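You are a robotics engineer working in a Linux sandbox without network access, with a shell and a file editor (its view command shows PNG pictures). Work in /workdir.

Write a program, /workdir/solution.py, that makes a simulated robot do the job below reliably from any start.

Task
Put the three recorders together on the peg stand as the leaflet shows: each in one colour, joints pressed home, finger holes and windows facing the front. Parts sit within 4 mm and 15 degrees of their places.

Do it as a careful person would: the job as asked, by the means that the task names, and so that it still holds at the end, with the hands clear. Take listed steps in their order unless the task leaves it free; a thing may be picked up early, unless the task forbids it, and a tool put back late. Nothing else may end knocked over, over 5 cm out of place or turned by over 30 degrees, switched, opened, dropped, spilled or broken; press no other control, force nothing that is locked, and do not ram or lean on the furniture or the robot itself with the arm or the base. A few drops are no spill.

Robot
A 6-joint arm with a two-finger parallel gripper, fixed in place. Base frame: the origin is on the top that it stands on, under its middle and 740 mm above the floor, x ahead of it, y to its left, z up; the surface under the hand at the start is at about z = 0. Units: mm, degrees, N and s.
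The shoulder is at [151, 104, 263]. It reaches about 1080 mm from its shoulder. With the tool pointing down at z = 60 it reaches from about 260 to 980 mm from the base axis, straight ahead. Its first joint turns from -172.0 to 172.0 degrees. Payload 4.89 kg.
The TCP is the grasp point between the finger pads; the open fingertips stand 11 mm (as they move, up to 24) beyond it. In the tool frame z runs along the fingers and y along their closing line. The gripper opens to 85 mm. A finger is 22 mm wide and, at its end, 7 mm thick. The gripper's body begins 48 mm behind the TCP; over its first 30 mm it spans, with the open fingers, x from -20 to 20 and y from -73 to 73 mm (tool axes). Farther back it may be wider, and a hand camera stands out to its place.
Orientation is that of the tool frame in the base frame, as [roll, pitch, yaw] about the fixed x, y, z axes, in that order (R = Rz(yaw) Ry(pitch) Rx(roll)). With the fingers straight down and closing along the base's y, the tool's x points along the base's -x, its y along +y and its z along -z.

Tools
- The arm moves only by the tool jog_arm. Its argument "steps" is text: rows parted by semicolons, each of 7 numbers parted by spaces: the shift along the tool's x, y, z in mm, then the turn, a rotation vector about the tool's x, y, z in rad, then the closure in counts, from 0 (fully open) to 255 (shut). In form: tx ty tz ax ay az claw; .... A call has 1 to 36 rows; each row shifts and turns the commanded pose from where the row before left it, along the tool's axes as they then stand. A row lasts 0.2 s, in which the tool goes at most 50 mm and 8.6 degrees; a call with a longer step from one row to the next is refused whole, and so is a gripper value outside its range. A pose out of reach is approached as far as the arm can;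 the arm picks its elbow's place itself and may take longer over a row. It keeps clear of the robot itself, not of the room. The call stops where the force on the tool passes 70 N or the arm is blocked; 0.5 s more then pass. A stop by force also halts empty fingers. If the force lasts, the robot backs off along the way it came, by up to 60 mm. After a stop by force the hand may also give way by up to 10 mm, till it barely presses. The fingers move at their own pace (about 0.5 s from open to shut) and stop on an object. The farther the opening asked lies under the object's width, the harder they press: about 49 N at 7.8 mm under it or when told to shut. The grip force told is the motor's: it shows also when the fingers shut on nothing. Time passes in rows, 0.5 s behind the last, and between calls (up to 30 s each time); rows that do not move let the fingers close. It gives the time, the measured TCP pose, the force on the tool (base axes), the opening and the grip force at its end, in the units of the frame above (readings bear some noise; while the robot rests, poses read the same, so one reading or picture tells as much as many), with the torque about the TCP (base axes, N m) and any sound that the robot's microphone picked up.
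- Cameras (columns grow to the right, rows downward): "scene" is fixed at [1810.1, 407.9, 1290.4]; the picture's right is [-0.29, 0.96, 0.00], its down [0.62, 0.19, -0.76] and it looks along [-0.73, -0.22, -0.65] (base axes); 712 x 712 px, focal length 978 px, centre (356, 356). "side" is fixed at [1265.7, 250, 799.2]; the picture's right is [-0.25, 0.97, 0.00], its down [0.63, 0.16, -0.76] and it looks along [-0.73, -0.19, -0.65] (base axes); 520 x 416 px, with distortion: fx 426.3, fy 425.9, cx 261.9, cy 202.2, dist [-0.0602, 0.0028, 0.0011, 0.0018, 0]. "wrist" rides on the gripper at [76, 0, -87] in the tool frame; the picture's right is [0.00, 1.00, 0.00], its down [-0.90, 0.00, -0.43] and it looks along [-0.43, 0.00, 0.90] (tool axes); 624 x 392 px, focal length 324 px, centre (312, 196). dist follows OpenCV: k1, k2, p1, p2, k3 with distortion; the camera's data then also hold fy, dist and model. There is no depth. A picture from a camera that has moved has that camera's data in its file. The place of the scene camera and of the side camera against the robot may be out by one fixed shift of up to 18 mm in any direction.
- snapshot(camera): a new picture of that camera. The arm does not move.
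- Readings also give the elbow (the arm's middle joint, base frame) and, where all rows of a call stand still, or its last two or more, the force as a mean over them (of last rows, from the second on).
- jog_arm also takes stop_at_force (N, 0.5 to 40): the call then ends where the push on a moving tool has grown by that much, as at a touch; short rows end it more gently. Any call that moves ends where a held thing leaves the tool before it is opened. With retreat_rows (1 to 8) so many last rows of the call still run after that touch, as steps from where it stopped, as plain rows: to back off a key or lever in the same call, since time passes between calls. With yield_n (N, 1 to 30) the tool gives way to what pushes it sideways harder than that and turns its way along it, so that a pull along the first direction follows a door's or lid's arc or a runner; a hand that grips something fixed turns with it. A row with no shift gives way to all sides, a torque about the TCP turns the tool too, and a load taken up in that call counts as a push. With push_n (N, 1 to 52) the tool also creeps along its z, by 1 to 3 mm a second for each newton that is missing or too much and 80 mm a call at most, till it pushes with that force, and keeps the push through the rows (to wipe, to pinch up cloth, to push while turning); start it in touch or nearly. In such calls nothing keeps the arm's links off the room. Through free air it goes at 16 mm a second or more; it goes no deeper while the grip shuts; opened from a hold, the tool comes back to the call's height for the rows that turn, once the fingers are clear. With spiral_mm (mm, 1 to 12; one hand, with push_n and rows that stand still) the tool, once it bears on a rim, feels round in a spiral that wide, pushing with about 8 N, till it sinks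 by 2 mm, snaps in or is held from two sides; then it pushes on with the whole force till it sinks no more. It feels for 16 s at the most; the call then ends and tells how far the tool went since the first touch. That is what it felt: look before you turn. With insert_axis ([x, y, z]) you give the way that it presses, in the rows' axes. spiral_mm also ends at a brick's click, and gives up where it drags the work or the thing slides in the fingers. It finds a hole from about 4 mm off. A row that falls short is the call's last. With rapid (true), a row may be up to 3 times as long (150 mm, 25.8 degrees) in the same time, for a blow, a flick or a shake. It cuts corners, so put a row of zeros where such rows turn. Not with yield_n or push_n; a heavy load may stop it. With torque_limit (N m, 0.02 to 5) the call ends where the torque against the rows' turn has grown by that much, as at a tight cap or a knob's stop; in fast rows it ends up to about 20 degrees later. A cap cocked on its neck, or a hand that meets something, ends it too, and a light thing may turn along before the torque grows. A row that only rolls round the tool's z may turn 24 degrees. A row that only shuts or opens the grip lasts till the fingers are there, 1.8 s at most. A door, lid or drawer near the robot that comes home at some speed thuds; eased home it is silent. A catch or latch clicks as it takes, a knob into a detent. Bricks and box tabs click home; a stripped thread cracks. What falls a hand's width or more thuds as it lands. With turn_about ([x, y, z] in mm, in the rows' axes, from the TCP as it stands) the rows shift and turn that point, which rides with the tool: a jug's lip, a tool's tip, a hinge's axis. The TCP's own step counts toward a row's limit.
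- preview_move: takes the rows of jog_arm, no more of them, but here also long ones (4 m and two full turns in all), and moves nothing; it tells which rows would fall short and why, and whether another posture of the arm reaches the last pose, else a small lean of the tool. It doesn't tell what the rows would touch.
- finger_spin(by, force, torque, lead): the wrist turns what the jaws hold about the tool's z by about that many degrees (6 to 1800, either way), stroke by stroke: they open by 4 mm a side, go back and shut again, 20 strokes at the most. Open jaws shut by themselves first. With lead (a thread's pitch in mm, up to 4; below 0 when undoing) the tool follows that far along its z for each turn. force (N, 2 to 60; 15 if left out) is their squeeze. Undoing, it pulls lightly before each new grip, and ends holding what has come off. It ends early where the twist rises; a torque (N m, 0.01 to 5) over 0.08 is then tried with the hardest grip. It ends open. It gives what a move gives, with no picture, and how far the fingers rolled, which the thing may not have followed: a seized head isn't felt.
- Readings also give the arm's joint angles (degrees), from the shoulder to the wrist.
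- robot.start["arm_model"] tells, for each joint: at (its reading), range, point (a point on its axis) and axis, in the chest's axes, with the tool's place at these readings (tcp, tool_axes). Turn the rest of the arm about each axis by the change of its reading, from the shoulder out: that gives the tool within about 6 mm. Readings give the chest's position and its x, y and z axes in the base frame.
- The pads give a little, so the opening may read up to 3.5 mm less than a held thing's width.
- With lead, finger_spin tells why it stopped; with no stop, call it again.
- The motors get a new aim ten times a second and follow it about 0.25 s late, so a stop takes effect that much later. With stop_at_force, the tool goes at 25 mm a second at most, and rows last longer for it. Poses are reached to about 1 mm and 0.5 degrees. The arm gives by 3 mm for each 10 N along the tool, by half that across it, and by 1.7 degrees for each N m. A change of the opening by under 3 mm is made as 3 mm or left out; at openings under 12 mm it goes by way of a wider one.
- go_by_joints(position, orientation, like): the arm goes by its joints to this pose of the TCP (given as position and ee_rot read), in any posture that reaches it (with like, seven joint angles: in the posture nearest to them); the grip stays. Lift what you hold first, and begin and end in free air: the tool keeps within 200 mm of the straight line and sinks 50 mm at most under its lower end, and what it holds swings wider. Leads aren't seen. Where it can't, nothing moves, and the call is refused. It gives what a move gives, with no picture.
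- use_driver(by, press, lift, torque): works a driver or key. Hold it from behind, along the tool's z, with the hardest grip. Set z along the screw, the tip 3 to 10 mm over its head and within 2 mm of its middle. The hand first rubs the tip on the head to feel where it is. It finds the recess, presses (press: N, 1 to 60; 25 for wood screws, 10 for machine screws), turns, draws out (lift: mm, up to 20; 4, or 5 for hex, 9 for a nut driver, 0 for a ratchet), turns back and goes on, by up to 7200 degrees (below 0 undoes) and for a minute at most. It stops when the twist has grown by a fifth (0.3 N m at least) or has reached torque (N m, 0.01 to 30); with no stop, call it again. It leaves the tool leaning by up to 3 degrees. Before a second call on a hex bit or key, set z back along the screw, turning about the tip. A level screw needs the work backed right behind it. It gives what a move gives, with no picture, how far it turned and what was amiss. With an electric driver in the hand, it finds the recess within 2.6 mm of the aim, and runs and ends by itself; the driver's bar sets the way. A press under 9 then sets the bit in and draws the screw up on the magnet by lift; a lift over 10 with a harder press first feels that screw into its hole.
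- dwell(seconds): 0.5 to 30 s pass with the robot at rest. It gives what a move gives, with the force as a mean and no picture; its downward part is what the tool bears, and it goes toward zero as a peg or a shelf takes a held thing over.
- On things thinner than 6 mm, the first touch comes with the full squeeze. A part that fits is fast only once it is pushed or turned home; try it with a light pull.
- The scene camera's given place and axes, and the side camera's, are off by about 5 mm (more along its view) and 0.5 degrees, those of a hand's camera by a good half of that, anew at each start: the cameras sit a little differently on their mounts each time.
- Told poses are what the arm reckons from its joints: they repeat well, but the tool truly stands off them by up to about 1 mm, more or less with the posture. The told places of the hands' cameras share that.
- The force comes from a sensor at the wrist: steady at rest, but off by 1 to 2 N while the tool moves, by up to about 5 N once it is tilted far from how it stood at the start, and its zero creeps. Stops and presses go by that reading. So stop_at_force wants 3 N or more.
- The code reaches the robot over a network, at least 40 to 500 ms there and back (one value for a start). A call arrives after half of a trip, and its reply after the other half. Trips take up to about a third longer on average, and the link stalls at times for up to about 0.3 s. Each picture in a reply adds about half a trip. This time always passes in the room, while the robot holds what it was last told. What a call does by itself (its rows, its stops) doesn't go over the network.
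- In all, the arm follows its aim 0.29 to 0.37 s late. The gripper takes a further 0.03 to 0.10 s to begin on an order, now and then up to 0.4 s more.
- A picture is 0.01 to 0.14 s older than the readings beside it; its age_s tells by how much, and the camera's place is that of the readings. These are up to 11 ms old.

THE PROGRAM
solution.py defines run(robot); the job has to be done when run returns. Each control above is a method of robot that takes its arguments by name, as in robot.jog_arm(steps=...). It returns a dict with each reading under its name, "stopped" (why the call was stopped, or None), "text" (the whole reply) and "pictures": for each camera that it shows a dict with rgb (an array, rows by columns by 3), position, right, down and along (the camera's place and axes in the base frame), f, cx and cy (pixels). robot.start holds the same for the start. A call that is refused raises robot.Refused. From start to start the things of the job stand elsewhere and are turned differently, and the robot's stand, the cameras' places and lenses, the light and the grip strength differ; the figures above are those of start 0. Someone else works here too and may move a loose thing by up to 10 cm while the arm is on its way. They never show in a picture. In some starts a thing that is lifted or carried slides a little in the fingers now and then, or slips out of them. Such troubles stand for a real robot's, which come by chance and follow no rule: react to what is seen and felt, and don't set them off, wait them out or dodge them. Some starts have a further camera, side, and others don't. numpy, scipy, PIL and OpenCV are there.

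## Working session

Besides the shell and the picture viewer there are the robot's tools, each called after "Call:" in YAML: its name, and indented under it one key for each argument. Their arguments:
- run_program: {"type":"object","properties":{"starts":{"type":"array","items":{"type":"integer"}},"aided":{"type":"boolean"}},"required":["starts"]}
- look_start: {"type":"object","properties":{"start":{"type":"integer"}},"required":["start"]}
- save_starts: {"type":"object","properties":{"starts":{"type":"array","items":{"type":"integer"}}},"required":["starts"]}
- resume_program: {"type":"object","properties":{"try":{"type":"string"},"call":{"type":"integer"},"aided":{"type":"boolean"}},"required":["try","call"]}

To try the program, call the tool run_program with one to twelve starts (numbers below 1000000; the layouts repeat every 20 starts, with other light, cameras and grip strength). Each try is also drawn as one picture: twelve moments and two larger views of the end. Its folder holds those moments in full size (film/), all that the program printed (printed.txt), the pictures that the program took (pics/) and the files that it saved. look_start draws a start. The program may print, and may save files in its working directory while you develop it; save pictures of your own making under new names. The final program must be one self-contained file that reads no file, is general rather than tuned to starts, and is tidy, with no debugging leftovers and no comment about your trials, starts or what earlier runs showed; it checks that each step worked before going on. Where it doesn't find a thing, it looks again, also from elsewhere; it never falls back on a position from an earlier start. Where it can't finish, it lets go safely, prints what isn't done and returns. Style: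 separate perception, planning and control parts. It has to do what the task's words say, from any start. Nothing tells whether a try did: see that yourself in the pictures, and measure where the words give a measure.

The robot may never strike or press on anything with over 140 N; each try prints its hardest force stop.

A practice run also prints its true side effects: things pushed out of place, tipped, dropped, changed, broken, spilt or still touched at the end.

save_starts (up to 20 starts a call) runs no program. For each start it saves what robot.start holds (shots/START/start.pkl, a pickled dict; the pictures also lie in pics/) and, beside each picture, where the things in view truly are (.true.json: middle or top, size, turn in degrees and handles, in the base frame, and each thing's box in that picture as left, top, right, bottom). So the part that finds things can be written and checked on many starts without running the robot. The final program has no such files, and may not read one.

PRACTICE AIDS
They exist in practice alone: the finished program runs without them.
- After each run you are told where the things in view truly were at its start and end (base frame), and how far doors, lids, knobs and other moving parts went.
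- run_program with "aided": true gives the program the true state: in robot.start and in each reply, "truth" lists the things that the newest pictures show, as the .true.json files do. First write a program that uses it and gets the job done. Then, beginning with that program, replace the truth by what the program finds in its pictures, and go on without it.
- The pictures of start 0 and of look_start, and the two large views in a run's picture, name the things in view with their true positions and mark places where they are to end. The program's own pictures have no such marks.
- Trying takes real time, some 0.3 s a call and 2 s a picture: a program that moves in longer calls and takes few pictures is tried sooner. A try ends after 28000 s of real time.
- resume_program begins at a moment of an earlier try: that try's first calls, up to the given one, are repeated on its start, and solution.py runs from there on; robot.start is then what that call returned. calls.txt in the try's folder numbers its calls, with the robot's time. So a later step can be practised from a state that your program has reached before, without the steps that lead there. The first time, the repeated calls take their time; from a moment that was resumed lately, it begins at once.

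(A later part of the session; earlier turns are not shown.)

```bash
cd /workdir && cat dev/src/10_geometry.py dev/src/20_models.py dev/src/30_view.py dev/src/32_stand.py
```

```text
"""Assemble three recorders on their peg stand: feet first, then middles, then heads.

Parts of this file: geometry and models, perception, planning, control, and the job itself.
Lengths are in mm, angles in degrees, forces in N. A pose is a 4 x 4 matrix in the base frame.
"""
import contextlib
import functools
import itertools
import math
from dataclasses import dataclass

import cv2
import numpy as np
from scipy import ndimage
from scipy.optimize import least_squares
from scipy.spatial.distance import cdist
from scipy.spatial.transform import Rotation

# ======================================================================================
# Geometry
# ======================================================================================

UP = np.array([0.0, 0.0, 1.0])


def unit(v):
    v = np.asarray(v, float)
    return v / np.maximum(np.linalg.norm(v, axis=-1, keepdims=True), 1e-9)


def wrap(angle):
    return (angle + 180.0) % 360.0 - 180.0


def heading(v):
    return math.degrees(math.atan2(v[1], v[0]))


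def level(azimuth):
    """The level unit vector with this heading."""
    return np.array([math.cos(math.radians(azimuth)), math.sin(math.radians(azimuth)), 0.0])


def angle_between(a, b):
    return math.degrees(math.acos(float(np.clip(unit(a) @ unit(b), -1.0, 1.0))))


def rotation(vector):
    """Rotation matrix of a rotation vector in degrees."""
    return cv2.Rodrigues(np.radians(np.asarray(vector, float)))[0]


def turn_between(a, b):
    """Rotation vector in degrees, in the axes of pose a, that leads to pose b."""
    return Rotation.from_matrix(a[:3, :3].T @ b[:3, :3]).as_rotvec(degrees=True)


def make_pose(position=(0.0, 0.0, 0.0), axes=None):
    pose = np.eye(4)
    pose[:3, 3] = position
    if axes is not None:
        pose[:3, :3] = axes
    return pose


def axes_from(z, x_hint):
    z = unit(z)
    x = unit(x_hint - (x_hint @ z) * z)
    return np.column_stack([x, np.cross(z, x), z])


def invert(pose):
    return make_pose(-pose[:3, :3].T @ pose[:3, 3], pose[:3, :3].T)


def apply(pose, points):
    return np.asarray(points, float) @ pose[:3, :3].T + pose[:3, 3]


def shifted(pose, offset):
    return make_pose(pose[:3, 3] + offset, pose[:3, :3])


def spun(pose, angle):
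    """The pose turned about its own z."""
    return pose @ make_pose(axes=rotation(angle * UP))


def blend(a, b, share):
    return make_pose(a[:3, 3] + share * (b[:3, 3] - a[:3, 3]),
                     a[:3, :3] @ rotation(share * turn_between(a, b)))


def separation(a, b):
    """Distance and angle between two poses."""
    return np.linalg.norm(a[:3, 3] - b[:3, 3]), np.linalg.norm(turn_between(a, b))


def line(a, b, step, turn=7.5):
    """Poses from a (left out) to b, at most step and turn apart."""
    distance, angle = separation(a, b)
    count = max(1, math.ceil(distance / step), math.ceil(angle / turn))
    return [blend(a, b, (i + 1) / count) for i in range(count)]


def box_corners(low, high):
    return np.array(list(itertools.product(*zip(low, high))), float)


def hand_down(azimuth, lean=0.0):
    """Tool axes with the camera's side at this azimuth; lean tips the fingers away from it."""
    return axes_from(-UP, level(azimuth)) @ rotation([0.0, -lean, 0.0])


# ======================================================================================
# Models of the things and of the hand
# ======================================================================================

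COLOURS = ("red", "ivory", "blue")

# The stand's frame lies on the table under its middle, with x toward the front.
STAND_SIZE = np.array([110.0, 290.0, 23.0])
PEG_PITCH, PEG_X, PEG_TOP, PEG_RADIUS = 95.0, -8.0, 98.0, 3.5
DOT_X, DOT_RADIUS = 24.0, 8.4
BOARD_SIZE = np.array([190.0, 125.0, 12.0])
BOARD_PINS = [(x, y) for x in (-70.0, 0.0, 70.0) for y in (-37.5, 37.5)]
PIN_TOP, PIN_RADIUS = 42.0, 3.0
# The leaflet is a card that leans back. Its frame lies in the middle of its lower edge.
LEAFLET_WIDTH, LEAFLET_RISE = 420.0, np.array([-152.0, 0.0, 265.0])
WIDE, AJAR = 85.0, 46.0  # openings of the gripper: for looking, and for reaching round a joint
CAMERA = np.array([76.0, 0.0, -87.0])  # the wrist camera's place in the tool's frame
PALM = 48.0      # how far the gripper's body lies behind the TCP
CEILING = 360.0  # nothing on the table is taller


@dataclass(eq=False)
class Shape:
    """A recorder joint: z runs up its bore from the lower end, x points to its front."""

    name: str
    sections: np.ndarray  # rows: z, half depth (x), half width (y), offset to the front
    marks: list           # dark holes and windows: z, angle, half height, half width, is round
    bore: float           # radius of the opening in the top
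    home: float           # height of the lower end over the table, once pressed home
    travel: float         # how far it overlaps what it is pushed onto
    grip: float           # height of the TCP on the joint, when it is held from above
    firm: float           # the push under which it is home even if no snap is heard

    def __post_init__(self):
        self.sections = np.array([s if len(s) == 4 else (s[0], s[1], s[1], 0.0)
                                  for s in self.sections], float)
        self.length = self.sections[-1, 0]
        self.radius = self.sections[:, 2].max()
        around = np.linspace(0.0, 2 * np.pi, 28, endpoint=False)
        z, depth, width, offset = (column[:, None] for column in self.sections.T)
        self.rings = np.stack([offset + depth * np.cos(around), width * np.sin(around),
                               z + 0.0 * around], -1)

    def radius_at(self, z):
        return np.interp(z, self.sections[:, 0], self.sections[:, 2])

    def spine(self, spacing, inset=0.0):
        z = np.linspace(inset, self.length - inset, math.ceil(self.length / spacing) + 1)
        return np.outer(z, UP)

    def balls(self, pose):
        """Rows of x, y, z and radius that together fill the joint at this pose."""
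        spine = self.spine(7.0, inset=6.0)
        return np.column_stack([apply(pose, spine), self.radius_at(spine[:, 2])])


FOOT = Shape("foot",
             [(0, 15.1), (3, 15.1), (8, 13.3), (15, 11.0), (35, 11.2), (41, 13.9), (57, 14.0),
              (62, 13.0)],
             [(27.0, 14.5, 3.1, 3.1, True), (27.0, -18.5, 2.2, 2.2, True)],
             bore=8.8, home=23.0, travel=75.0, grip=54.0, firm=20.0)
MIDDLE = Shape("middle",
               [(0, 7.8), (14.9, 8.2), (15, 10.8), (150, 12.0), (150.1, 9.8), (168, 9.5)],
               [(z, 0.0, 3.0, 3.0, True) for z in (49.5, 68.6, 88.5, 108.5, 127.6)]
               + [(31.0, 15.0, 2.1, 2.1, True), (31.0, -15.0, 1.7, 1.7, True),
                  (139.5, 180.0, 2.7, 2.7, True)],
               bore=5.8, home=70.0, travel=15.0, grip=122.0, firm=55.0)
HEAD = Shape("head",
             [(0, 14.2), (4, 15.6), (19, 15.6), (27, 13.1), (84, 12.5), (90, 15.3), (96, 15.2),
              (99, 13.4, 13.6, 0.2), (110, 7.8, 11.7, 4.5), (120, 4.6, 9.7, 6.0),
              (128, 2.7, 8.0, 6.5)],
             [(78.4, 0.0, 3.6, 5.0, False)],
             bore=0.0, home=220.0, travel=18.0, grip=82.0, firm=55.0)
SHAPES = (FOOT, MIDDLE, HEAD)


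@dataclass(eq=False)
class Part:
    shape: Shape
    colour: str
    pose: np.ndarray = None       # None while it is not known where the joint is
    last_seen: np.ndarray = None
    evidence: np.ndarray = 0.0    # for the heading of its front, summed over pictures
    front_known: bool = False
    mounted: bool = False         # it has been put on its seat
    felt_home: bool = False       # the hand felt it go all the way in

    def __str__(self):
        return f"{self.colour} {self.shape.name} joint"

    @property
    def middle(self):
        return apply(self.pose, 0.5 * self.shape.length * UP)

    @property
    def upright(self):
        return self.pose[2, 2] > 0.9

    def lose(self):
        if self.pose is not None:
            self.last_seen = self.middle
        self.pose, self.evidence = None, 0.0
        self.front_known = self.mounted = self.felt_home = False


@dataclass
class Hold:
    """A joint between the fingers, with its pose in the tool's frame."""

    part: Part
    offset: np.ndarray
    fits_seat: bool = False  # it was chosen for taking the joint to the stand
    misses: int = 0          # how often the joint has failed to go into its seat

    @property
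    def rise(self):
        """How far the tool has to go up for the fingers to be clear of the joint."""
        if not self.part.upright:
            return 45.0
        return self.part.shape.length - invert(self.offset)[2, 3] + 35.0

    def tool_for(self, pose):
        """The pose of the tool that has the joint at this pose."""
        return pose @ invert(self.offset)


def centred(offset):
    """A joint's pose in the tool's frame once the pads have drawn it into their middle."""
    flat = np.array([1.0, 0.0, 1.0])
    return make_pose(flat * offset[:3, 3], axes_from(flat * offset[:3, 2], offset[:3, 0]))


def slab(size):
    """The lower and the upper rim of a flat box that lies on the table."""
    rim = np.array([(1, 1), (1, -1), (-1, -1), (-1, 1)]) * size[:2] / 2
    return np.array([[(x, y, z) for x, y in rim] for z in (0.0, size[2])])


def leaflet_points(rows, columns):
    """A grid of points on the leaflet, from its lower edge to its upper one."""
    across = np.linspace(-0.5, 0.5, columns)[:, None] * [0.0, LEAFLET_WIDTH, 0.0]
    return np.linspace(0.0, 1.0, rows)[:, None, None] * LEAFLET_RISE + across


def finger_tip(gap):
    """How far the fingertips stand beyond the TCP at this opening."""
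    return math.sqrt(57.15 ** 2 - (gap / 2 - 5.4) ** 2) - 32.7


@functools.lru_cache(maxsize=32)
def hand_boxes(gap):
    """Boxes (low and high corner, tool axes) round the hand; the first four are the fingers."""
    g, tip = gap / 2, finger_tip(gap)
    paired = [(11.0, g, g + 7.5, tip - 6, tip),
              (12.5, g, g + 12.5, tip - 42, tip - 6),
              (15.0, g - 2, g + 24, tip - 50, tip - 37),
              (15.0, g - 2, min(g + 37, 74), tip - 62, tip - 42),
              (20.0, 0.0, min(g + 48, 74), -66.0, -PALM),
              (20.0, 0.0, 72.0, -108.0, -62.0)]
    boxes = []
    for half, inner, outer, back, front in paired:
        boxes.append([(-half, inner, back), (half, outer, front)])
        boxes.append([(-half, -outer, back), (half, -inner, front)])
    boxes += [[(-38, -16, -215), (38, 16, -95)], [(-16, -38, -215), (16, 38, -95)],
              [(-29, -29, -215), (29, 29, -95)], [(-50, -19, -124), (-25, 19, -82)],
              [(30, -12, -132), (75, 12, -102)], [(66, -22, -118), (99, 22, -85)]]
    return np.array(boxes, float)


@functools.lru_cache(maxsize=32)
def hand_corners(gap):
    return np.vstack([box_corners(low, high) for low, high in hand_boxes(gap)])


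# ======================================================================================
# Perception
# ======================================================================================


def ramp(value, zero, one):
    return np.clip((value - zero) / (one - zero), 0.0, 1.0)


def sample(image, pixels, outside=0.0):
    """Bilinear samples of an image at an array of (column, row) places."""
    flat = np.asarray(pixels, np.float32).reshape(-1, 2)
    padded = np.zeros((-(-max(len(flat), 1) // 256) * 256, 2), np.float32)
    padded[:len(flat)] = flat
    values = cv2.remap(image, padded.reshape(-1, 256, 2), None, cv2.INTER_LINEAR,
                       borderMode=cv2.BORDER_CONSTANT, borderValue=(outside,) * 4)
    values = values.reshape((-1,) + image.shape[2:])[:len(flat)]
    return values.reshape(np.shape(pixels)[:-1] + image.shape[2:])


def fill_hull(mask, pixels, value=1):
    hull = cv2.convexHull(np.round(np.clip(pixels, -4000, 4000) * 8).astype(np.int32))
    cv2.fillConvexPoly(mask, hull, value, shift=3)


def chroma(rgb):
    """Log ratios red to green and green to blue, and the brightness."""
    logs = np.log(np.asarray(rgb, np.float32) + 4.0)
    return logs[..., 0] - logs[..., 1], logs[..., 1] - logs[..., 2], np.max(rgb, -1)


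def colour_maps(rgb):
    """For each colour, how well each pixel suits it (0 to 1). Ivory also lets pale wood pass."""
    a, b, light = chroma(cv2.GaussianBlur(rgb.astype(np.float32), (0, 0), 0.7))
    return {
        "red": ramp(a - 0.6 * np.abs(b), 0.37, 0.58) * ramp(light, 15, 35),
        "blue": ramp(-a - b, 0.18, 0.45) * ramp(-a, 0.02, 0.16) * ramp(-b, -0.05, 0.08)
        * ramp(light, 15, 35),
        "ivory": ramp(np.abs(a - 0.5 * b), 0.17, 0.1) * ramp(b, -0.12, -0.04) * ramp(b, 0.7, 0.55)
        * ramp(light, 40, 65),
        "brown": ramp(a - 0.6 * b, 0.02, 0.08) * ramp(a - 0.6 * b, 0.75, 0.55) * ramp(b, 0.0, 0.08)
        * ramp(light, 160, 125),
        "paper": ramp(b - np.percentile(b, 80), -0.1, -0.17) * ramp(np.abs(a - 0.08), 0.3, 0.2)
        * ramp(light, 55, 80),
    }


class Mount:
    """How the wrist camera sits off its told place: a shift and a turn, in its own axes."""

    def __init__(self):
        self.error = np.zeros(6)
        self.correction = np.eye(4)

    def set_error(self, error):
        self.error = np.array(error)
        self.correction = make_pose(error[:3], rotation(error[3:]))


class View:
    """One picture of the wrist camera, with the pose and opening of the hand that took it."""

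    def __init__(self, picture, mount, tool, gap):
        self.rgb = picture["rgb"]
        self.mount, self.tool, self.gap = mount, tool, gap
        self.told = make_pose(picture["position"], np.column_stack(
            [picture["right"], picture["down"], picture["along"]]))
        self.focal = float(picture["f"])
        self.centre = np.array([picture["cx"], picture["cy"]]) - 0.5
        self.open = np.zeros(self.rgb.shape[:2], np.uint8)
        self.open[2:-2, 2:-2] = 1
        for low, high in hand_boxes(gap)[:8]:
            grow = np.array([3.0, 2.5, 3.0])
            fill_hull(self.open, self.project(apply(tool, box_corners(low - grow, high + grow))), 0)
        self.tint = colour_maps(self.rgb)
        self.dots = 0  # how many of the stand's dots it shows

    @property
    def pose(self):
        return self.told @ self.mount.correction

    @property
    def position(self):
        return self.pose[:3, 3]

    def project(self, points):
        pose = self.pose
        local = (np.asarray(points) - pose[:3, 3]) @ pose[:3, :3]
        return self.centre + self.focal * local[..., :2] / np.maximum(local[..., 2:], 5.0)

    def on_level(self, pixels, height):
        """Where the rays through these pixels meet a level plane."""
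        pose = self.pose
        rays = ((np.asarray(pixels) - self.centre) / self.focal) @ pose[:3, :2].T + pose[:3, 2]
        return pose[:3, 3] + rays * (height - pose[2, 3]) / np.minimum(rays[..., 2:], -0.05)

    def shows(self, points):
        """Which of the points are in the picture and not behind the fingers."""
        return sample(self.open, self.project(points)) > 0


# ---- The stand, by its three coloured dots ----


def dot_place(colour):
    return np.array([DOT_X, PEG_PITCH * (COLOURS.index(colour) - 1), STAND_SIZE[2]])


def stand_pose(values):
    return make_pose([values[0], values[1], 0.0], rotation(values[2] * UP))


def measure_dot(view, guess):
    """Colour and centre (pixels) of a round dot on a dark ground near this point, or None."""
    x, y = np.meshgrid(*[np.arange(-13.0, 13.1, 0.5)] * 2)
    offsets, radius = np.stack([x, y, 0.0 * x], -1), np.hypot(x, y)
    core, ring = radius < DOT_RADIUS - 2.5, (radius > DOT_RADIUS + 2.5) & (radius < 13.0)
    centre = guess
    for _ in range(3):
        if not view.shows(centre + offsets[ring]).all():
            return None
        patch = sample(view.rgb, view.project(centre + offsets)).astype(float)
        paint, ground = np.median(patch[core], 0), np.median(patch[ring], 0)
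        if paint.max() < ground.max() + 30.0:
            return None
        share = ramp((patch - ground) @ (paint - ground) / np.sum((paint - ground) ** 2), 0.3, 0.7)
        share *= radius < 13.0
        centre = centre + np.tensordot(share, offsets, 2) / share.sum()
    size = math.sqrt(share.sum() * 0.25 / math.pi)
    if abs(size - DOT_RADIUS) > 1.0 or np.abs(share - (radius < size)).sum() > 0.14 * share.sum():
        return None
    a, b, _ = chroma(paint)
    if chroma(ground)[0] > 0.2:
        return None
    return "red" if a > 0.35 else "blue" if a + b < -0.3 else "ivory", view.project(centre)


def find_dots(view):
    """All dots of the stand's kind that the picture shows: (colour, pixel) pairs."""
    light, dots = view.rgb.max(2), []
    for threshold in (70, 100, 135, 175):
        _, _, stats, centres = cv2.connectedComponentsWithStats((light > threshold) * view.open)
        places = view.on_level(centres[1:], STAND_SIZE[2])
        rays = places - view.position
        expected = (math.pi * (DOT_RADIUS * view.focal) ** 2 * np.abs(rays[:, 2])
                    / np.abs(rays @ view.pose[:3, 2]) ** 3)
        for i in np.flatnonzero(np.abs(np.log(stats[1:, cv2.CC_STAT_AREA] / expected)) < 0.45):
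            if expected[i] > 20 and all(np.hypot(*(centres[i + 1] - p)) > 4 for _, p in dots):
                dot = measure_dot(view, places[i])
                if dot:
                    dots.append(dot)
    return dots


def dots_of(stand, view, dots, tolerance):
    """Those of the dots that lie where a stand with this pose has them."""
    return [(colour, pixel) for colour, pixel in dots if np.linalg.norm(
        view.on_level(pixel, STAND_SIZE[2]) - apply(stand, dot_place(colour))) < tolerance]


def stand_from_dots(view, dots):
    """The stand's pose if at least two of its dots are rightly spaced, else None."""
    best, most = None, 0
    for (first, p), (second, q) in itertools.permutations(dots, 2):
        span = dot_place(second)[1] - dot_place(first)[1]
        a, b = view.on_level(np.array([p, q]), STAND_SIZE[2])
        if span > 0 and abs(np.linalg.norm(b - a) / span - 1.0) < 0.04:
            axes = rotation((heading(b - a) - 90.0) * UP)
            stand = make_pose((a + b - axes @ (dot_place(first) + dot_place(second))) / 2, axes)
            count = len(dots_of(stand, view, dots, 6.0))
            if count > most:
                best, most = stand, count
    return best


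class StandTracker:
    """Follows the stand, and calibrates the wrist camera from all the sightings of its dots."""

    def __init__(self, mount):
        self.mount = mount
        self.stays = []  # for each place where the stand has stood: its values and sightings
        self.rumours = []  # poses far from the known one, and from where each was seen
        self.pose = None

    def update(self, view):
        """Take in a picture; tells how many of the stand's dots it shows."""
        found = find_dots(view)
        settled = sum(len(sightings) for _, sightings in self.stays) >= 5
        dots = [] if self.pose is None else dots_of(self.pose, view, found, 2.5 if settled else 16.0)
        seen = stand_from_dots(view, found)
        if (seen is not None and len(dots_of(seen, view, found, 6.0)) > len(dots)
                and self._believe(seen, view)):
            dots = dots_of(seen, view, found, 6.0)
            self.stays.append((np.array([*seen[:2, 3], heading(seen[:3, 0])]), []))
        if dots:
            self.stays[-1][1].append((view.told, np.array([dot_place(c) for c, _ in dots]),
                                      np.array([(p - view.centre) / view.focal for _, p in dots])))
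            self._adjust()
        return len(dots)

    def _believe(self, seen, view):
        """The leaflet shows dots too, so a far jump counts only when seen from two places."""
        if self.pose is None or np.all(np.less(separation(seen, self.pose), (130.0, 45.0))):
            return True
        agreed = any(separation(seen, pose)[0] < 16.0 and np.linalg.norm(view.position - eye) > 60.0
                     for pose, eye in self.rumours)
        self.rumours.append((seen, view.position))
        if agreed:
            self.stays, self.rumours = [stay for stay in self.stays if len(stay[1]) > 1], []
        return agreed

    def _adjust(self):
        def misfit(values):
            correction = make_pose(values[:3], rotation(values[3:6]))
            errors = [values[:7] / [3.0, 3.0, 3.0, 0.4, 0.4, 0.4, 0.6]]
            for (_, sightings), place in zip(self.stays, values[7:].reshape(-1, 3)):
                stand = shifted(stand_pose(place), values[6] * UP)
                for told, points, rays in sightings:
                    local = apply(invert(told @ correction) @ stand, points)
                    errors.append((local[:, :2] - rays * local[:, 2:]).ravel() / 0.35)
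            return np.concatenate(errors)

        first = np.concatenate([self.mount.error, [0.0]] + [values for values, _ in self.stays])
        best = least_squares(misfit, first, loss="soft_l1", f_scale=2.0, max_nfev=12).x
        self.mount.set_error(best[:6])
        for (values, _), place in zip(self.stays, best[7:].reshape(-1, 3)):
            values[:] = place
        self.pose = stand_pose(self.stays[-1][0])
```

```bash
cd /workdir && cat dev/src/34_fit.py dev/src/36_detect.py
```

```text
# ---- Poses of things, by fitting their outlines ----

# How far a fit may leave its first guess: shifts and turns along the axes of a given frame.
STANDING = np.array([20.0, 20.0, 0.4, 0.3, 0.3, 40.0])
LYING = np.array([2.0, 20.0, 20.0, 15.0, 3.0, 40.0])
RAISED = np.array([0.5, 0.5, 6.0, 0.3, 0.3, 10.0])
LEANING = np.array([4.0, 4.0, 0.3, 1.0, 1.0, 10.0])
UNMOVED = np.array([0.08, 0.15, 0.08, 0.03, 0.03, 0.1])
OFF_CENTRE = np.array([0.5, 0.3, 0.08, 0.03, 0.03, 0.1])
SLIPPED = np.array([0.5, 0.15, 4.0, 0.03, 2.0, 0.1])


def outline(rings, pose, view, count):
    """Points of a model on its outline in a picture, and the outline's outward normals."""
    flat = view.project(apply(pose, rings)).astype(np.float32)
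    starts, ends, hulls = [], [], []
    for i in range(len(rings) - 1):
        corners = cv2.convexHull(flat[i:i + 2].reshape(-1, 2), returnPoints=False).ravel()
        starts.append(corners + i * rings.shape[1])
        ends.append(np.concatenate([starts[-1][1:], starts[-1][:1]]))
        hulls.append(len(corners))
    starts, ends = np.concatenate(starts), np.concatenate(ends)
    flat, points = flat.reshape(-1, 2), rings.reshape(-1, 3)
    sides = flat[ends] - flat[starts]
    lengths = np.maximum(np.hypot(*sides.T), 1e-6)
    normals = sides[:, ::-1] * np.float32([1, -1]) / lengths[:, None]
    run = np.cumsum(lengths)
    marks = np.arange(0.0, run[-1] - 1e-3, max(1.5, 2 * np.ptp(flat, axis=0).sum() / count))
    side = np.searchsorted(run, marks)
    back = ((run[side] - marks) / lengths[side])[:, None]
    places = points[ends[side]] * (1 - back) + points[starts[side]] * back
    pixels = view.project(apply(pose, places)).astype(np.float32)
    beyond = pixels @ normals.T - np.sum(normals * flat[starts], 1)
    outer = np.maximum.reduceat(beyond, np.cumsum([0] + hulls[:-1]), axis=1).min(1) > -0.03
    keep = outer & (sample(view.open, pixels) > 0)
    return places[keep], normals[side][keep].astype(float)


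def find_edges(view, colour, pixels, normals, reach, scale):
    """For each outline point: the way along its normal to the likeliest edge, and its weight."""
    reach = max(2, round(reach * scale))
    steps = np.arange(-reach - 3.0, reach + 3.1, 0.5)
    places = pixels[:, None] + steps[:, None] * normals[:, None]
    shade = 20.0 * np.sqrt(sample(view.rgb, places).astype(np.float32) + 8.0)
    suits = sample(view.tint[colour], places)
    clear = ndimage.minimum_filter1d(sample(view.open, places), 7, axis=1)
    change = np.linalg.norm(ndimage.gaussian_filter1d(shade, 1.2, axis=1, order=1), axis=2)
    peak = change >= ndimage.maximum_filter1d(change, 7, axis=1)
    doubt = 0.3 if colour == "ivory" else 0.8
    weight = (peak * clear * change ** 2 / (change ** 2 + 12.0))[:, 6:-6]
    inside = (suits[:, :-12] + suits[:, 2:-10]) / 2
    if scale > 1.2:  # from near, the rim shows gloss rather than the thing's own colour
        deeper = sample(view.tint[colour], places[:, 6:-6] - 2.8 * scale * normals[:, None])
        inside = np.maximum(inside, 0.7 * deeper)
    weight = weight * inside * (1.0 - doubt * np.minimum(suits[:, 10:-2], suits[:, 12:]))
    best = np.argmax(weight * np.exp(-0.8 * (steps[6:-6] / reach) ** 2), 1)
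    rows = np.arange(len(pixels))
    before, at, after = (change[rows, best + k] for k in (5, 6, 7))
    fine = 0.25 * (after - before) / np.maximum(2 * at - before - after, 1e-3)
    return steps[best + 6] + np.clip(fine, -0.25, 0.25), weight[rows, best]


def hidden(points, eye, balls):
    """Which points lie behind one of the balls (rows of x, y, z, radius), seen from the eye."""
    if balls is None or not len(balls):
        return np.zeros(len(points), bool)
    rays, centres = points - eye, balls[:, :3] - eye
    along = unit(rays) @ centres.T
    covered = np.sum(centres ** 2, 1) - along ** 2 < (balls[:, 3] + 1.5) ** 2
    return np.any(covered & (along > 0) & (along < np.linalg.norm(rays, axis=1)[:, None]), 1)


def fit_outline(rings, colour, guess, views, freedom, frame=None, reaches=(8, 4, 2.5, 1.5),
                others=None):
    """The pose near the guess whose outline suits the pictures best, and a score from 0 to 1."""
    if frame is None:
        frame = make_pose(apply(guess, rings.reshape(-1, 3).mean(0) * UP), guess[:3, :3])
    freedom = np.append(freedom, 0.5)  # by so many pixels blur may swell the outline
    model, values, pose, score = invert(frame) @ guess, np.zeros(7), guess, 0.0
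    for reach in reaches:
        slopes, gaps, weights = [], [], []
        for view in views:
            camera = view.pose
            depth = (apply(pose, rings[:, 0]) - camera[:3, 3]) @ camera[:3, 2]
            if depth.min() < 30.0:
                continue
            points, normals = outline(rings, pose, view, 150)
            points = apply(pose, points)
            shown = ~hidden(points, camera[:3, 3], others)
            points, normals = points[shown], normals[shown]
            if len(points) < 15:
                continue
            scale = view.focal / depth.mean()
            gap, weight = find_edges(view, colour, view.project(points), normals, reach, scale)
            local = apply(invert(camera), points)
            pull = np.column_stack([normals, -np.sum(normals * local[:, :2], 1) / local[:, 2]])
            pull = (pull * view.focal / local[:, 2:]) @ camera[:3, :3].T @ frame[:3, :3]
            arm = apply(invert(frame), points) - values[:3]
            noise = math.hypot(0.6, 0.35 * scale)
            swell = np.ones((len(points), 1))
            slopes.append(np.hstack([pull, np.radians(np.cross(arm, pull)), swell]) / noise)
            gaps.append(gap / noise)
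            weights.append(weight)
        if not slopes:
            return guess, 0.0
        slope, gap, weight = np.vstack(slopes), np.concatenate(gaps), np.concatenate(weights)
        step = np.zeros(7)
        for width in np.geomspace(1.5 * reach, max(1.0, reach / 4), 5):
            trust = 0.3 * weight / (1.0 + ((gap - slope @ step) / width) ** 2) ** 2
            step = np.linalg.solve(slope.T @ (slope * trust[:, None]) + np.diag(freedom ** -2.0),
                                   slope.T @ (trust * gap) - values / freedom ** 2)
        values += step
        pose = frame @ make_pose(values[:3], rotation(values[3:6])) @ model
        score = np.mean(ramp(weight, 0.1, 0.4) * ramp(np.abs(gap - slope @ step), 2.6, 1.4))
    return pose, float(score)


FRONT_ANGLES = np.arange(0.0, 360.0, 2.0)


def front_evidence(shape, pose, view, others=None):
    """For each turn about the bore: how dark the joint's marks then look, and how much shows."""
    heights = [mark[0] for mark in shape.marks]
    spare = max(mark[2] for mark in shape.marks) + 6.0
    z = np.arange(min(heights) - spare, max(heights) + spare, 1.0)
    normals = np.array([level(angle) for angle in FRONT_ANGLES])
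    radius = shape.radius_at(z)
    surface = apply(pose, radius[:, None, None] * normals + z[:, None, None] * UP)
    rays = view.position - surface
    distance = np.linalg.norm(rays, axis=2)
    facing = np.sum(rays * (normals @ pose[:3, :3].T), 2) / distance
    square = facing / np.maximum(facing.max(1, keepdims=True), 0.05)
    weight = (ramp(square, 0.45, 0.75) * ramp(facing, 0.15, 0.3) * facing
              * np.minimum(view.focal / distance, 2.0) ** 2 * view.shows(surface))
    weight[weight > 0] *= ~hidden(surface[weight > 0], view.position, others)
    if weight.sum() < 20.0:
        return np.zeros((2, len(FRONT_ANGLES)))
    pattern, near = np.zeros(weight.shape), np.zeros(weight.shape)
    for height, angle, tall, wide, is_round in shape.marks:
        along = np.abs(z - height)[:, None] + 0.0 * FRONT_ANGLES
        across = np.abs(np.radians(wrap(FRONT_ANGLES - angle))) * radius[:, None]
        beyond = (np.hypot(along, across) - wide if is_round
                  else np.maximum(along - tall, across - wide))
        pattern = np.maximum(pattern, ramp(beyond, 0.8, -0.8))
        near = np.maximum(near, beyond < 5.0)
    pixel = distance.mean() / view.focal
    blur = (pixel / max(facing.max(), 0.3), pixel / math.radians(2.0 * radius.mean()))
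    pattern = near * ndimage.gaussian_filter(pattern, blur, mode=("constant", "wrap"))

    def slide(image, mask):
        spectrum = np.fft.rfft(image, axis=1) * np.conj(np.fft.rfft(mask, axis=1))
        return np.fft.irfft(spectrum.sum(0), len(FRONT_ANGLES))

    light = sample(view.rgb, view.project(surface)).max(2).astype(float)
    dark = -np.log(light + 0.4 * np.median(light[weight > 0]) + 1.0)
    dark -= np.sum(weight * dark, 0) / (weight.sum(0) + 1e-6)  # shading and gloss run lengthwise
    area, marked = slide(weight, near) + 1e-3, slide(weight, pattern)
    return np.array([slide(weight * dark, pattern) - slide(weight * dark, near) * marked / area,
                     slide(weight, pattern ** 2) - marked ** 2 / area])


def front_merit(evidence):
    darkness, shown = evidence + np.zeros((2, len(FRONT_ANGLES)))
    return darkness / np.sqrt(np.abs(shown) + 2.0)


def front_promise(evidence):
    """For each side: how well worth a look it is. Sides that showed no marks rank last."""
    _, shown = evidence + np.zeros((2, len(FRONT_ANGLES)))
    hope = np.maximum(front_merit(evidence), 0.0) - 0.25 * np.sqrt(np.abs(shown))
    return ndimage.gaussian_filter1d(hope, 5, mode="wrap")


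def read_front(evidence, least=2.0):
    """The turn that puts the marks on dark spots, or None where the evidence leaves it in doubt."""
    merit = front_merit(evidence)
    best = int(np.argmax(merit))
    rival = merit[np.abs(wrap(FRONT_ANGLES - FRONT_ANGLES[best])) > 22.0].max()
    if merit[best] < least or rival > 0.75 * merit[best]:
        return None
    before, at, after = merit[best - 1], merit[best], merit[(best + 1) % len(merit)]
    return wrap(FRONT_ANGLES[best] + (after - before) / max(2 * at - before - after, 1e-9))


# ---- Rough places of things, where several pictures agree ----


@dataclass
class Grid:
    """A square of cells on the table; the first index runs along x."""

    centre: np.ndarray
    reach: float
    pitch: float

    def __post_init__(self):
        self.count = round(2 * self.reach / self.pitch) + 1
        self.corner = np.array(self.centre[:2]) - self.reach

    def place(self, cell, height):
        return np.append(self.corner + self.pitch * np.array(cell), height)

    def cells(self, points):
        return (points[..., :2] - self.corner) / self.pitch

    def offsets(self, reach, angle, ahead=0.0):
        """For a filter mask: how far each cell lies from a point, along and across a heading."""
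        steps = np.arange(-round(reach / self.pitch), round(reach / self.pitch) + 1) * self.pitch
        return [np.abs(steps[:, None] * way[0] + steps * way[1] - shift)
                for way, shift in ((level(angle), ahead), (level(angle + 90.0), 0.0))]

    def gather(self, view, image, height):
        """What an image of this view shows at each cell, at this height."""
        camera = invert(view.pose)
        lens = np.array([[view.focal, 0, view.centre[0]], [0, view.focal, view.centre[1]], [0, 0, 1]])
        warp = lens @ np.column_stack([self.pitch * camera[:3, 1], self.pitch * camera[:3, 0],
                                       apply(camera, self.place((0, 0), height))])
        seen = cv2.warpPerspective(image, warp, (self.count, self.count),
                                   flags=cv2.INTER_LINEAR | cv2.WARP_INVERSE_MAP)
        index = np.arange(self.count)
        seen[warp[2, 0] * index + warp[2, 1] * index[:, None] + warp[2, 2] < 30.0] = 0
        return seen


def contrast(image, inner, outer):
    """At each cell: the image's mean under one mask, less its mean under another."""
    return cv2.filter2D(image, -1, inner / inner.sum() - outer / outer.sum())


def peaks(images, count, least):
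    """The highest separate peaks of a stack of images, as (which image, cell) pairs."""
    best, which = np.max(images, 0), np.argmax(images, 0)
    found = map(tuple, np.argwhere((best >= ndimage.maximum_filter(best, 7)) & (best > least)))
    return [(which[cell], cell) for cell in sorted(found, key=lambda cell: -best[cell])[:count]]


def propose_boards(views, grid):
    votes = sum(grid.gather(view, np.dstack([view.tint["brown"] * view.open, view.open]),
                            BOARD_SIZE[2]) for view in views)
    share = votes[..., 0] / (votes[..., 1] + 0.7)
    angles, fits = range(0, 180, 6), []
    for angle in angles:
        along, across = grid.offsets(135.0, angle)
        beyond = np.maximum(along - BOARD_SIZE[0] / 2, across - BOARD_SIZE[1] / 2)
        fits.append(contrast(share, beyond < 0.0, (beyond > 4.0) & (beyond < 20.0)))
    return [make_pose(grid.place(cell, 0.0), rotation(angles[which] * UP))
            for which, cell in peaks(fits, 6, 0.12)]


def propose_leaflets(views, grid):
    rises = np.outer([0.06, 0.2, 0.4, 0.6, 0.8], LEAFLET_RISE)
    shares = []
    for height in rises[:, 2]:
        votes = sum(grid.gather(view, np.dstack([view.tint["paper"] * view.open, view.open]), height)
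                    for view in views)
        shares.append(votes[..., 0] / (votes[..., 1] + 0.7))
    angles, fits = range(0, 360, 5), []
    for angle in angles:
        along, across = grid.offsets(290.0, angle, 40.0)
        before = (along < 20.0) & (across < LEAFLET_WIDTH / 2)
        fit = -cv2.filter2D(shares[0], -1, before / before.sum())
        for share, rise, weight in zip(shares, rises, (0.6, 0.2, 0.2, 0.2, 0.2)):
            along, across = grid.offsets(290.0, angle, rise[0])
            beyond = np.where(along < 10.0, across - LEAFLET_WIDTH / 2, math.inf)
            fit += weight * contrast(share, beyond < 0.0, (beyond > 5.0) & (beyond < 45.0))
        fits.append(fit)
    return [make_pose(grid.place(cell, 0.0), rotation(angles[which] * UP))
            for which, cell in peaks(fits, 2, 0.3)]


def joint_colours(view):
    """Per pixel: how much it looks like a red, an ivory and a blue joint, and whether it is open."""
    smooth = cv2.GaussianBlur(view.rgb.astype(np.float32), (0, 0), 1.0)
    width = 2 * round(24.0 * view.focal / max(view.position[2] - 80.0, 150.0)) + 1
    pallor = cv2.morphologyEx(smooth[..., 2] + 20.0, cv2.MORPH_CLOSE, np.ones((5, 5)))
    around = cv2.morphologyEx(pallor, cv2.MORPH_OPEN, np.ones((width, width)))
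    usual = cv2.medianBlur(view.rgb[..., 2], min(3 * width, 255)) + 20.0
    ivory = view.tint["ivory"] * ramp(pallor / np.maximum(around, usual), 1.08, 1.3)
    stack = np.dstack([view.tint["red"], ivory, view.tint["blue"], np.ones_like(ivory)])
    return (stack * view.open[..., None]).astype(np.float32)


def propose_joints(views, grid, parts):
    """Rough poses of these joints, standing and lying, as (part, pose) pairs."""
    heights = np.array([15.0, 27.0, 43.0, 60.0, 80.0, 100.0, 120.0, 140.0, 160.0, 175.0])
    votes = np.zeros((len(heights), grid.count, grid.count, 4), np.float32)
    for view in views:
        colours = joint_colours(view)
        for layer, height in zip(votes, heights):
            layer += grid.gather(view, colours, height)
    radius = np.hypot(*grid.offsets(35.0, 0.0))
    ways = list(itertools.product((0, 1), range(0, 180, 10)))
    for part in parts:
        own, length = votes[..., COLOURS.index(part.colour)], part.shape.length
        share = own / (votes[..., 3] - 0.45 * (votes[..., :3].sum(-1) - own) + 0.7)
        column = share[heights < length + 8.0].mean(0)
        if length + 30.0 < heights[-1]:
            column -= 0.6 * share[heights > length + 30.0].mean(0)
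        for _, cell in peaks([contrast(column, radius < 12.0, np.abs(radius - 30.0) < 5.0)], 5, 0.08):
            yield part, make_pose(grid.place(cell, 0.0))
        fits = []
        for layer, angle in ways:
            along, across = grid.offsets(length / 2 + 25.0, angle)
            beyond = np.maximum(along - length / 2, across - 12.0)
            fits.append(contrast(share[layer] - 0.5 * share[4], ramp(beyond, 2.5, -2.5),
                                 (beyond > 6.0) & (beyond < 20.0)))
        for which, cell in peaks(fits, 3, 0.12):
            layer, angle = ways[which]
            for bore in (level(angle), -level(angle)):
                yield part, make_pose(grid.place(cell, heights[layer]) - 0.5 * length * bore,
                                      axes_from(bore, UP))


class FreeSpace:
    """The air over the table through which the camera has seen the bare top or a known thing."""

    def __init__(self, centre, views):
        self.grid = Grid(centre, 750.0, 10.0)
        self.heights = np.arange(0.0, CEILING, 20.0)
        self.free = np.zeros((len(self.heights), self.grid.count, self.grid.count), bool)
        self.top_votes = np.zeros((self.grid.count, self.grid.count, 2), np.float32)
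        self.room = None
        around = np.array([centre + 175.0 * level(angle) for angle in range(0, 360, 5)])
        colours = np.vstack([sample(view.rgb, view.project(around))[view.shows(around)]
                             for view in views])
        self.top_colour = np.median(chroma(colours), axis=1)

    def carve(self, view, known):
        """Take in a picture, with the point clouds of the things that have a model of their own."""
        a, b, light = chroma(cv2.GaussianBlur(view.rgb, (0, 0), 1.2))
        top = ((np.abs(a - self.top_colour[0]) < 0.09) & (np.abs(b - self.top_colour[1] - 0.03) < 0.15)
               & (light > 0.35 * self.top_colour[2])) * view.open
        self.top_votes += self.grid.gather(view, np.dstack([top, view.open]), 0.0)
        things = np.zeros_like(top)
        for points in known:
            if np.min((points - view.position) @ view.pose[:3, 2]) > 30.0:
                fill_hull(things, view.project(points))
        plain = cv2.medianBlur(top | cv2.dilate(things, np.ones((9, 9))), 5) * view.open
        inside = cv2.distanceTransform(plain, cv2.DIST_L2, 3)
        for layer, height in zip(self.free, self.heights):
            cell_size = self.grid.pitch * view.focal / max(view.position[2] - height, 30.0)
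            layer |= self.grid.gather(view, inside, height) > 0.6 * cell_size
        self.room = None

    def clearance(self, points):
        """How far each point is from anything that may be there; negative inside of it."""
        if self.room is None:
            solid = np.pad(~(self.free | self.free[0]), ((0, 6), (0, 0), (0, 0)))
            size = (20.0, self.grid.pitch, self.grid.pitch)
            self.room = (ndimage.distance_transform_edt(~solid, size)
                         - ndimage.distance_transform_edt(solid, size))
        cells = np.column_stack([points[:, 2] / 20.0, self.grid.cells(points)])
        return ndimage.map_coordinates(self.room, cells.T, order=1, mode="nearest")

    def bare_places(self, margin):
        """Points with at least this much bare top all round, and how much each of them has."""
        bare = self.top_votes[..., 0] > np.maximum(0.3 * self.top_votes[..., 1], 2.5)
        room = ndimage.distance_transform_edt(bare)[::3, ::3] * self.grid.pitch
        return [(self.grid.place(3 * cell, 0.0), room[tuple(cell)])
                for cell in np.argwhere(room > margin)]
```

```bash
cd /workdir && cat dev/src/38_scene.py dev/src/40_kinematics.py
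```

```text
# ---- Everything that is known of the table ----


def gaps_between(first, second):
    """For two sets of balls: the gap between each pair."""
    return cdist(first[:, :3], second[:, :3]) - first[:, 3:] - second[:, 3]


def post_balls(place, top, radius):
    return np.array([(place[0], place[1], z, radius) for z in np.arange(top - radius, 10.0, -5.0)])


class Scene:
    """The stand, the drying boards, the nine joints and the free space between them."""

    def __init__(self):
        self.mount = Mount()
        self.stand = StandTracker(self.mount)
        self.parts = [Part(shape, colour) for shape in SHAPES for colour in COLOURS]
        self.boards = []
        self.leaflet = None
        self.space = None
        self.views = []  # the pictures since anything last moved

    def missing(self):
        return [part for part in self.parts if part.pose is None]

    def below(self, part):
        """The joints of the same recorder that go under this one."""
        return [other for other in self.parts
                if other.colour == part.colour and other.shape.home < part.shape.home]

    def seat(self, part):
        return self.stand.pose @ make_pose([PEG_X, dot_place(part.colour)[1], part.shape.home])

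    def slabs(self):
        stand = [] if self.stand.pose is None else [(self.stand.pose, STAND_SIZE)]
        return [(board, BOARD_SIZE) for board in self.boards] + stand

    def ground(self, points, margin=0.0):
        """The height of the table, board or stand under each point."""
        height = np.zeros(np.shape(points)[:-1])
        for pose, size in self.slabs():
            over = np.all(np.abs(apply(invert(pose), points)[..., :2]) < size[:2] / 2 + margin, -1)
            height = np.maximum(height, over * size[2])
        return height

    def pins(self):
        return [apply(board, (x, y, 0.0)) for board in self.boards for x, y in BOARD_PINS]

    def joint_balls(self, *left_out):
        return np.vstack([np.zeros((0, 4))] + [part.shape.balls(part.pose) for part in self.parts
                                               if part.pose is not None and part not in left_out])

    def obstacles(self, *left_out):
        """Balls that fill the joints, the boards' pins and the stand's pegs."""
        posts = [post_balls(pin, PIN_TOP, PIN_RADIUS) for pin in self.pins()]
        if self.stand.pose is not None:
            posts += [post_balls(self.seat(part)[:3, 3], PEG_TOP, PEG_RADIUS)
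                      for part in self.parts if part.shape is FOOT]
        return np.vstack([self.joint_balls(*left_out)] + posts)

    def last_obstacles(self, part):
        """The obstacles as they will be once all joints but this one are mounted."""
        return np.vstack([self.obstacles(*self.parts)] + [
            other.shape.balls(self.seat(other)) for other in self.parts if other is not part])

    def clearance(self, balls):
        """How far each ball is from air that has not been seen to be free."""
        if self.space is None:
            return balls[:, 2] - CEILING - balls[:, 3]
        return self.space.clearance(balls[:, :3]) - balls[:, 3]

    def leaflet_gap(self, balls):
        """The least gap between these balls and the leaflet, or the air where it may be."""
        if self.leaflet is None:
            return np.maximum(self.clearance(balls), balls[:, 2] - balls[:, 3] - LEAFLET_RISE[2]).min()
        local = apply(invert(self.leaflet), balls[:, :3])
        nearest = np.outer(ramp(local @ LEAFLET_RISE, 0.0, LEAFLET_RISE @ LEAFLET_RISE), LEAFLET_RISE)
        nearest[:, 1] = np.clip(local[:, 1], -LEAFLET_WIDTH / 2, LEAFLET_WIDTH / 2)
        return np.min(np.linalg.norm(local - nearest, axis=1) - balls[:, 3])

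    def take_in(self, view):
        """Note a new picture and follow the stand in it."""
        before = self.stand.pose
        view.dots = self.stand.update(view)
        if before is not None:
            for part in self.parts:
                if part.mounted:
                    part.pose = self.stand.pose @ invert(before) @ part.pose
        self.views = self.views[-23:] + [view]

    def carve(self, view):
        known = [apply(pose, slab(size).reshape(-1, 3)) for pose, size in self.slabs()]
        known += [apply(part.pose, part.shape.rings.reshape(-1, 3)) for part in self.parts
                  if part.pose is not None]
        known += [pin + box_corners((-3, -3, 0), (3, 3, PIN_TOP)) for pin in self.pins()]
        known += [apply(self.seat(part), box_corners((-4, -4, 0), (4, 4, FOOT.travel)))
                  for part in self.parts if part.shape is FOOT]
        self.space.carve(view, known)

    def views_of(self, point, count):
        """The nearest of the current pictures that show this point."""
        showing = [view for view in self.views if view.shows(point)]
        return sorted(showing, key=lambda view: np.linalg.norm(view.position - point))[:count]

    def find_boards(self, centre, reach):
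        """Look for drying boards in the current pictures; a new fit takes an older one's place."""
        fits = []
        for guess in propose_boards(self.views, Grid(centre, reach, 5.0)):
            views = self.views_of(guess[:3, 3], 6)
            if len(views) >= 2:
                fits.append(fit_outline(slab(BOARD_SIZE), "brown", guess, views, STANDING,
                                        reaches=(12, 6, 3, 2), others=self.joint_balls()))
        found = [pose for pose, score in sorted(fits, key=lambda fit: -fit[1]) if score > 0.3]
        older, self.boards = self.boards, []
        for pose in found + older:
            if all(separation(pose, other)[0] > BOARD_SIZE[0] for other, _ in self.slabs()):
                self.boards.append(pose)

    def find_leaflet(self):
        """Fit the leaflet to the current pictures: first its lower edge, then its place along it."""
        def fit(guess):
            facing = guess[:3, :3] @ np.cross([0.0, 1.0, 0.0], LEAFLET_RISE)
            views = [view for view in self.views
                     if angle_between(view.position - guess[:3, 3], facing) < 80.0]
            return fit_outline(leaflet_points(2, 2), "paper", guess, views, STANDING,
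                               reaches=(20, 10, 5, 3), others=self.joint_balls())

        best = 0.35
        for guess in propose_leaflets(self.views, Grid(self.stand.pose[:3, 3], 600.0, 10.0)):
            rough, _ = fit(guess)
            for aside in (0.0, 35.0, -35.0, 70.0, -70.0):
                pose, score = fit(rough @ make_pose([0.0, aside, 0.0]))
                if score > best:
                    best, self.leaflet = score, pose

    def fit_loose(self, part, guess, views, reaches):
        """Fit a joint that stands or lies on the table, on a board or on the stand."""
        middle = apply(guess, 0.5 * part.shape.length * UP)
        if abs(guess[2, 2]) > 0.9:
            guess = shifted(guess, (self.ground(middle) + part.shape.length / 2 - middle[2]) * UP)
            freedom, frame = STANDING, None
        else:
            freedom, frame = LYING, make_pose(middle, axes_from(guess[:3, 2], UP))
        return fit_outline(part.shape.rings, part.colour, guess, views, freedom, frame, reaches,
                           self.joint_balls(part))

    def _judge(self, part, guess, thorough):
        """The fitted pose near a guess, and a score that is zero for one that cannot be."""
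        views = self.views_of(apply(guess, 0.5 * part.shape.length * UP), 7 if thorough else 4)
        overlap = gaps_between(part.shape.balls(guess), self.joint_balls(part))
        if len(views) < 3 or np.min(overlap, initial=0.0) < -14.0:
            return guess, 0.0
        turns = (0, 90, 180, 270) if thorough and part.shape is HEAD else (0,)
        reaches = (6, 4, 3, 2) if thorough else (8, 4, 2)
        return max((self.fit_loose(part, spun(guess, turn), views, reaches) for turn in turns),
                   key=lambda fit: fit[1])

    def find_joints(self, centres):
        """Look round these places for missing and moved joints; the best fits are settled first."""
        for part in self.parts:
            if (part.pose is not None and not part.mounted
                    and cdist([part.middle[:2]], np.array(centres)[:, :2]).min() < 200.0):
                pose, score = self._judge(part, part.pose, False)
                if score < 0.45 or separation(pose, part.pose)[0] > 4.0:
                    part.lose()
        missing, pins = self.missing(), self.pins()
        guesses = [(part, make_pose(pin)) for part in missing for pin in pins]
        for centre in centres:
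            guesses += propose_joints(self.views_of(centre, 10), Grid(centre, 300.0, 5.0), missing)
        trials = [(part, *self._judge(part, guess, False)) for part, guess in guesses]
        trials = sorted((trial for trial in trials if trial[2] > 0.4), key=lambda t: -t[2])
        for least in (0.85, 0.76, 0.66):
            for i, (part, guess, score) in enumerate(trials):
                if part.pose is None and score > least - 0.25:
                    pose, score = self._judge(part, guess, True)
                    trials[i] = (part, pose, score)
                    if score > least:
                        part.pose = pose
        for part in missing:
            if part.pose is not None:
                views = self.views_of(part.middle, 10)
                part.pose, _ = self.fit_loose(part, part.pose, views[:7], (2, 1.5))
                for view in views if part.upright else ():
                    self.sight(part, view)

    def sight(self, part, view):
        """Where one picture shows a standing joint, or None. Gathers evidence for its front."""
        pose, score = self.fit_loose(part, part.pose, [view], (4, 2, 1.5))
        if score < 0.4 or separation(pose, part.pose)[0] > 4.0:
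            return None
        square = make_pose(pose[:3, 3])
        part.evidence = part.evidence + front_evidence(part.shape, square, view,
                                                       self.joint_balls(part))
        front = read_front(part.evidence)
        if front is not None:
            part.front_known, part.pose = True, spun(make_pose(part.pose[:3, 3]), front)
        return make_pose(pose[:3, 3], part.pose[:3, :3]) if part.front_known else pose

    def sight_lying(self, part, view):
        """Where a new picture and the earlier ones together show a lying joint, or None."""
        earlier = [other for other in self.views_of(part.middle, 5) if other is not view]
        pose, _ = self.fit_loose(part, part.pose, [view] + earlier, (3, 2, 1.5))
        _, score = fit_outline(part.shape.rings, part.colour, pose, [view], 3.0 * UNMOVED,
                               reaches=(2, 1.5), others=self.joint_balls(part))
        return pose if score > 0.35 else None

    def sight_mounted(self, part, view):
        """How far a picture shows a joint off its seat, and its turn off the front; else Nones.

        A joint that has snapped in cannot stand too high, and only a head can lean far out.
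        """
        others = self.joint_balls(part)
        pose, score = fit_outline(part.shape.rings, part.colour, self.seat(part), [view],
                                  LEANING if part.felt_home else RAISED, None, (6, 4, 2, 1.5), others)
        square = make_pose(pose[:3, 3], self.stand.pose[:3, :3])
        turn = read_front(front_evidence(part.shape, square, view, others))
        shift = apply(pose - self.seat(part), 0.5 * part.shape.length * UP)
        shift = np.append(shift[:2] * (part.shape is HEAD), max(shift[2], 0.0))
        return (shift, turn) if score > 0.4 else (None, None)

    def sight_held(self, hold, view):
        """Correct how the joint sits in the fingers, if the picture shows that it has moved."""
        part = hold.part

        def fit(freedom, doubt, swing=0.0, slide=0.0):
            guess = (view.tool @ make_pose(axes=rotation([0.0, swing, 0.0])) @ hold.offset
                     @ make_pose(slide * UP))
            bore = guess[:3, 2]
            frame = make_pose(view.tool[:3, 3], axes_from(bore, np.cross(view.tool[:3, 1], bore)))
            pose, score = fit_outline(part.shape.rings, part.colour, guess, [view], freedom, frame,
                                      (3, 2, 1))
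            return score - doubt - 0.002 * (abs(swing) + abs(slide)), invert(view.tool) @ pose

        fits = [(0.2, hold.offset), fit(UNMOVED, 0.0), fit(OFF_CENTRE, 0.15)]
        fits += [fit(SLIPPED, 0.12 if hold.misses else 0.4, swing, slide)
                 for swing in range(-24, 25, 3) for slide in (6, 0, -6, -14)]
        _, hold.offset = max(fits, key=lambda scored: scored[0])
        turn = read_front(front_evidence(part.shape, view.tool @ hold.offset, view), least=3.5)
        if turn is not None and abs(turn) < 30.0:
            hold.offset = spun(hold.offset, turn)


# ======================================================================================
# Planning
# ======================================================================================


class Kinematics:
    """Closed-form kinematics of the arm in its elbow-up posture, from the robot's own model."""

    MOVING = [0, 1, 3, 4, 5, 6]

    def __init__(self, start):
        model = start["arm_model"]
        point = np.array(model["point"], float)[self.MOVING]
        axis = np.array(model["axis"], float)[self.MOVING]
        tcp = np.array(model["tcp"], float)
        self.shoulder = point[0] + start["chest position"]
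        self.upper = np.linalg.norm(np.cross(point[2] - point[1], axis[1]))
        self.fore = np.linalg.norm(np.cross(point[3] - point[2], axis[1]))
        self.side = (point[4] - point[0]) @ axis[1]
        self.wrist = abs((point[5] - point[4]) @ axis[4])
        self.tool = (tcp - point[4]) @ axis[5]
        limits = np.array(model["range"], float)[self.MOVING]
        self.low = np.maximum(limits[:, 0], [-109, -95, 8, -65, 18, -180])
        self.high = np.minimum(limits[:, 1], [60, 115, 158, 235, 162, 180])

    def joints(self, pose, spare=8.0):
        """Joint angles that reach the pose with this much to spare at the limits, or None."""
        z = pose[:3, 2]
        hub = pose[:3, 3] - self.tool * z - self.shoulder
        radius = math.hypot(hub[0], hub[1])
        if radius < self.side + 40.0:
            return None
        pan = heading(hub) - math.degrees(math.asin(self.side / radius))
        out, across = level(pan), level(pan + 90.0)
        link = unit(np.cross(z, across))
        a, b = (hub - self.wrist * link) @ out, hub[2] - self.wrist * link[2]
        cosine = (a * a + b * b - self.upper ** 2 - self.fore ** 2) / (2 * self.upper * self.fore)
        if abs(cosine) > 1.0:
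            return None
        elbow = math.acos(cosine)
        lift = math.atan2(a, b) - math.atan2(self.fore * math.sin(elbow),
                                             self.upper + self.fore * cosine)
        pitch = math.degrees(lift + elbow - math.atan2(-link[2], link @ out))
        roll = math.degrees(math.atan2(link @ pose[:3, 1], -link @ pose[:3, 0]))
        joints = np.array([pan, math.degrees(lift), math.degrees(elbow), wrap(pitch - 100) + 100,
                           angle_between(z, across), roll])
        off_post = joints[1] - 0.75 * pan + 49.0  # the elbow swings back toward the robot's post
        return joints if min(*(joints - self.low), *(self.high - joints), off_post) > spare else None

    def chain(self, joints):
        """The tool's pose, and the places of elbow, forearm's end and both wrist joints."""
        lift, elbow, pitch, swing = np.radians(joints[1:5])
        out, across = level(joints[0]), level(joints[0] + 90.0)
        knee = self.shoulder + self.upper * (math.sin(lift) * out + math.cos(lift) * UP)
        end = knee + self.fore * (math.sin(lift + elbow) * out + math.cos(lift + elbow) * UP)
        link = math.cos(lift + elbow - pitch) * out - math.sin(lift + elbow - pitch) * UP
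        hub = end + self.side * across + self.wrist * link
        z = math.cos(swing) * across - math.sin(swing) * np.cross(link, across)
        pose = spun(make_pose(hub + self.tool * z, axes_from(z, -link)), joints[5])
        return pose, np.array([knee, end, end + self.side * across, hub])

    def link_balls(self, joints):
        """Balls that fill the arm from the middle of its upper link to its wrist."""
        tool, (knee, end, bend, hub) = self.chain(joints)
        beside = bend - end
        links = [((self.shoulder + knee) / 2 + beside, knee + beside, 0.0, 60.0),
                 (knee, end, 0.0, 50.0), (end, bend, 15.0, 58.0), (bend, hub, 10.0, 52.0),
                 (hub, hub + 50.0 * tool[:3, 2], 10.0, 50.0)]
        return np.array([(*centre, radius) for first, last, overhang, radius in links
                         for centre in np.linspace(first - overhang * unit(last - first), last,
                                                   2 + int(np.linalg.norm(last - first) / 40))])

    def bearing(self, point):
        return heading(point - self.shoulder)

    def around(self, azimuth, radius, height):
        """A point in cylinder coordinates about the arm's first joint."""
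        return np.append(self.shoulder[:2], height) + radius * level(azimuth)

    def within_reach(self, pose):
        """The pose, leant outward and drawn inward as far as the arm needs, or None."""
        out = level(self.bearing(pose[:3, 3]))
        for amount in range(0, 25, 3):
            tried = make_pose(pose[:3, 3] - 4.0 * amount * out,
                              rotation(amount * np.cross(out, UP)) @ pose[:3, :3])
            if self.joints(tried) is not None:
                return tried
        return None

    def sweep(self, first, last):
        """Poses on the straight way in joint space between two sets of joint angles."""
        change = np.abs(last - first)
        count = max(1, math.ceil(max(change[:3].sum() / 3.0, change[3:].max() / 6.0)))
        return [self.chain(first + (last - first) * (i + 1) / count)[0] for i in range(count)]
```

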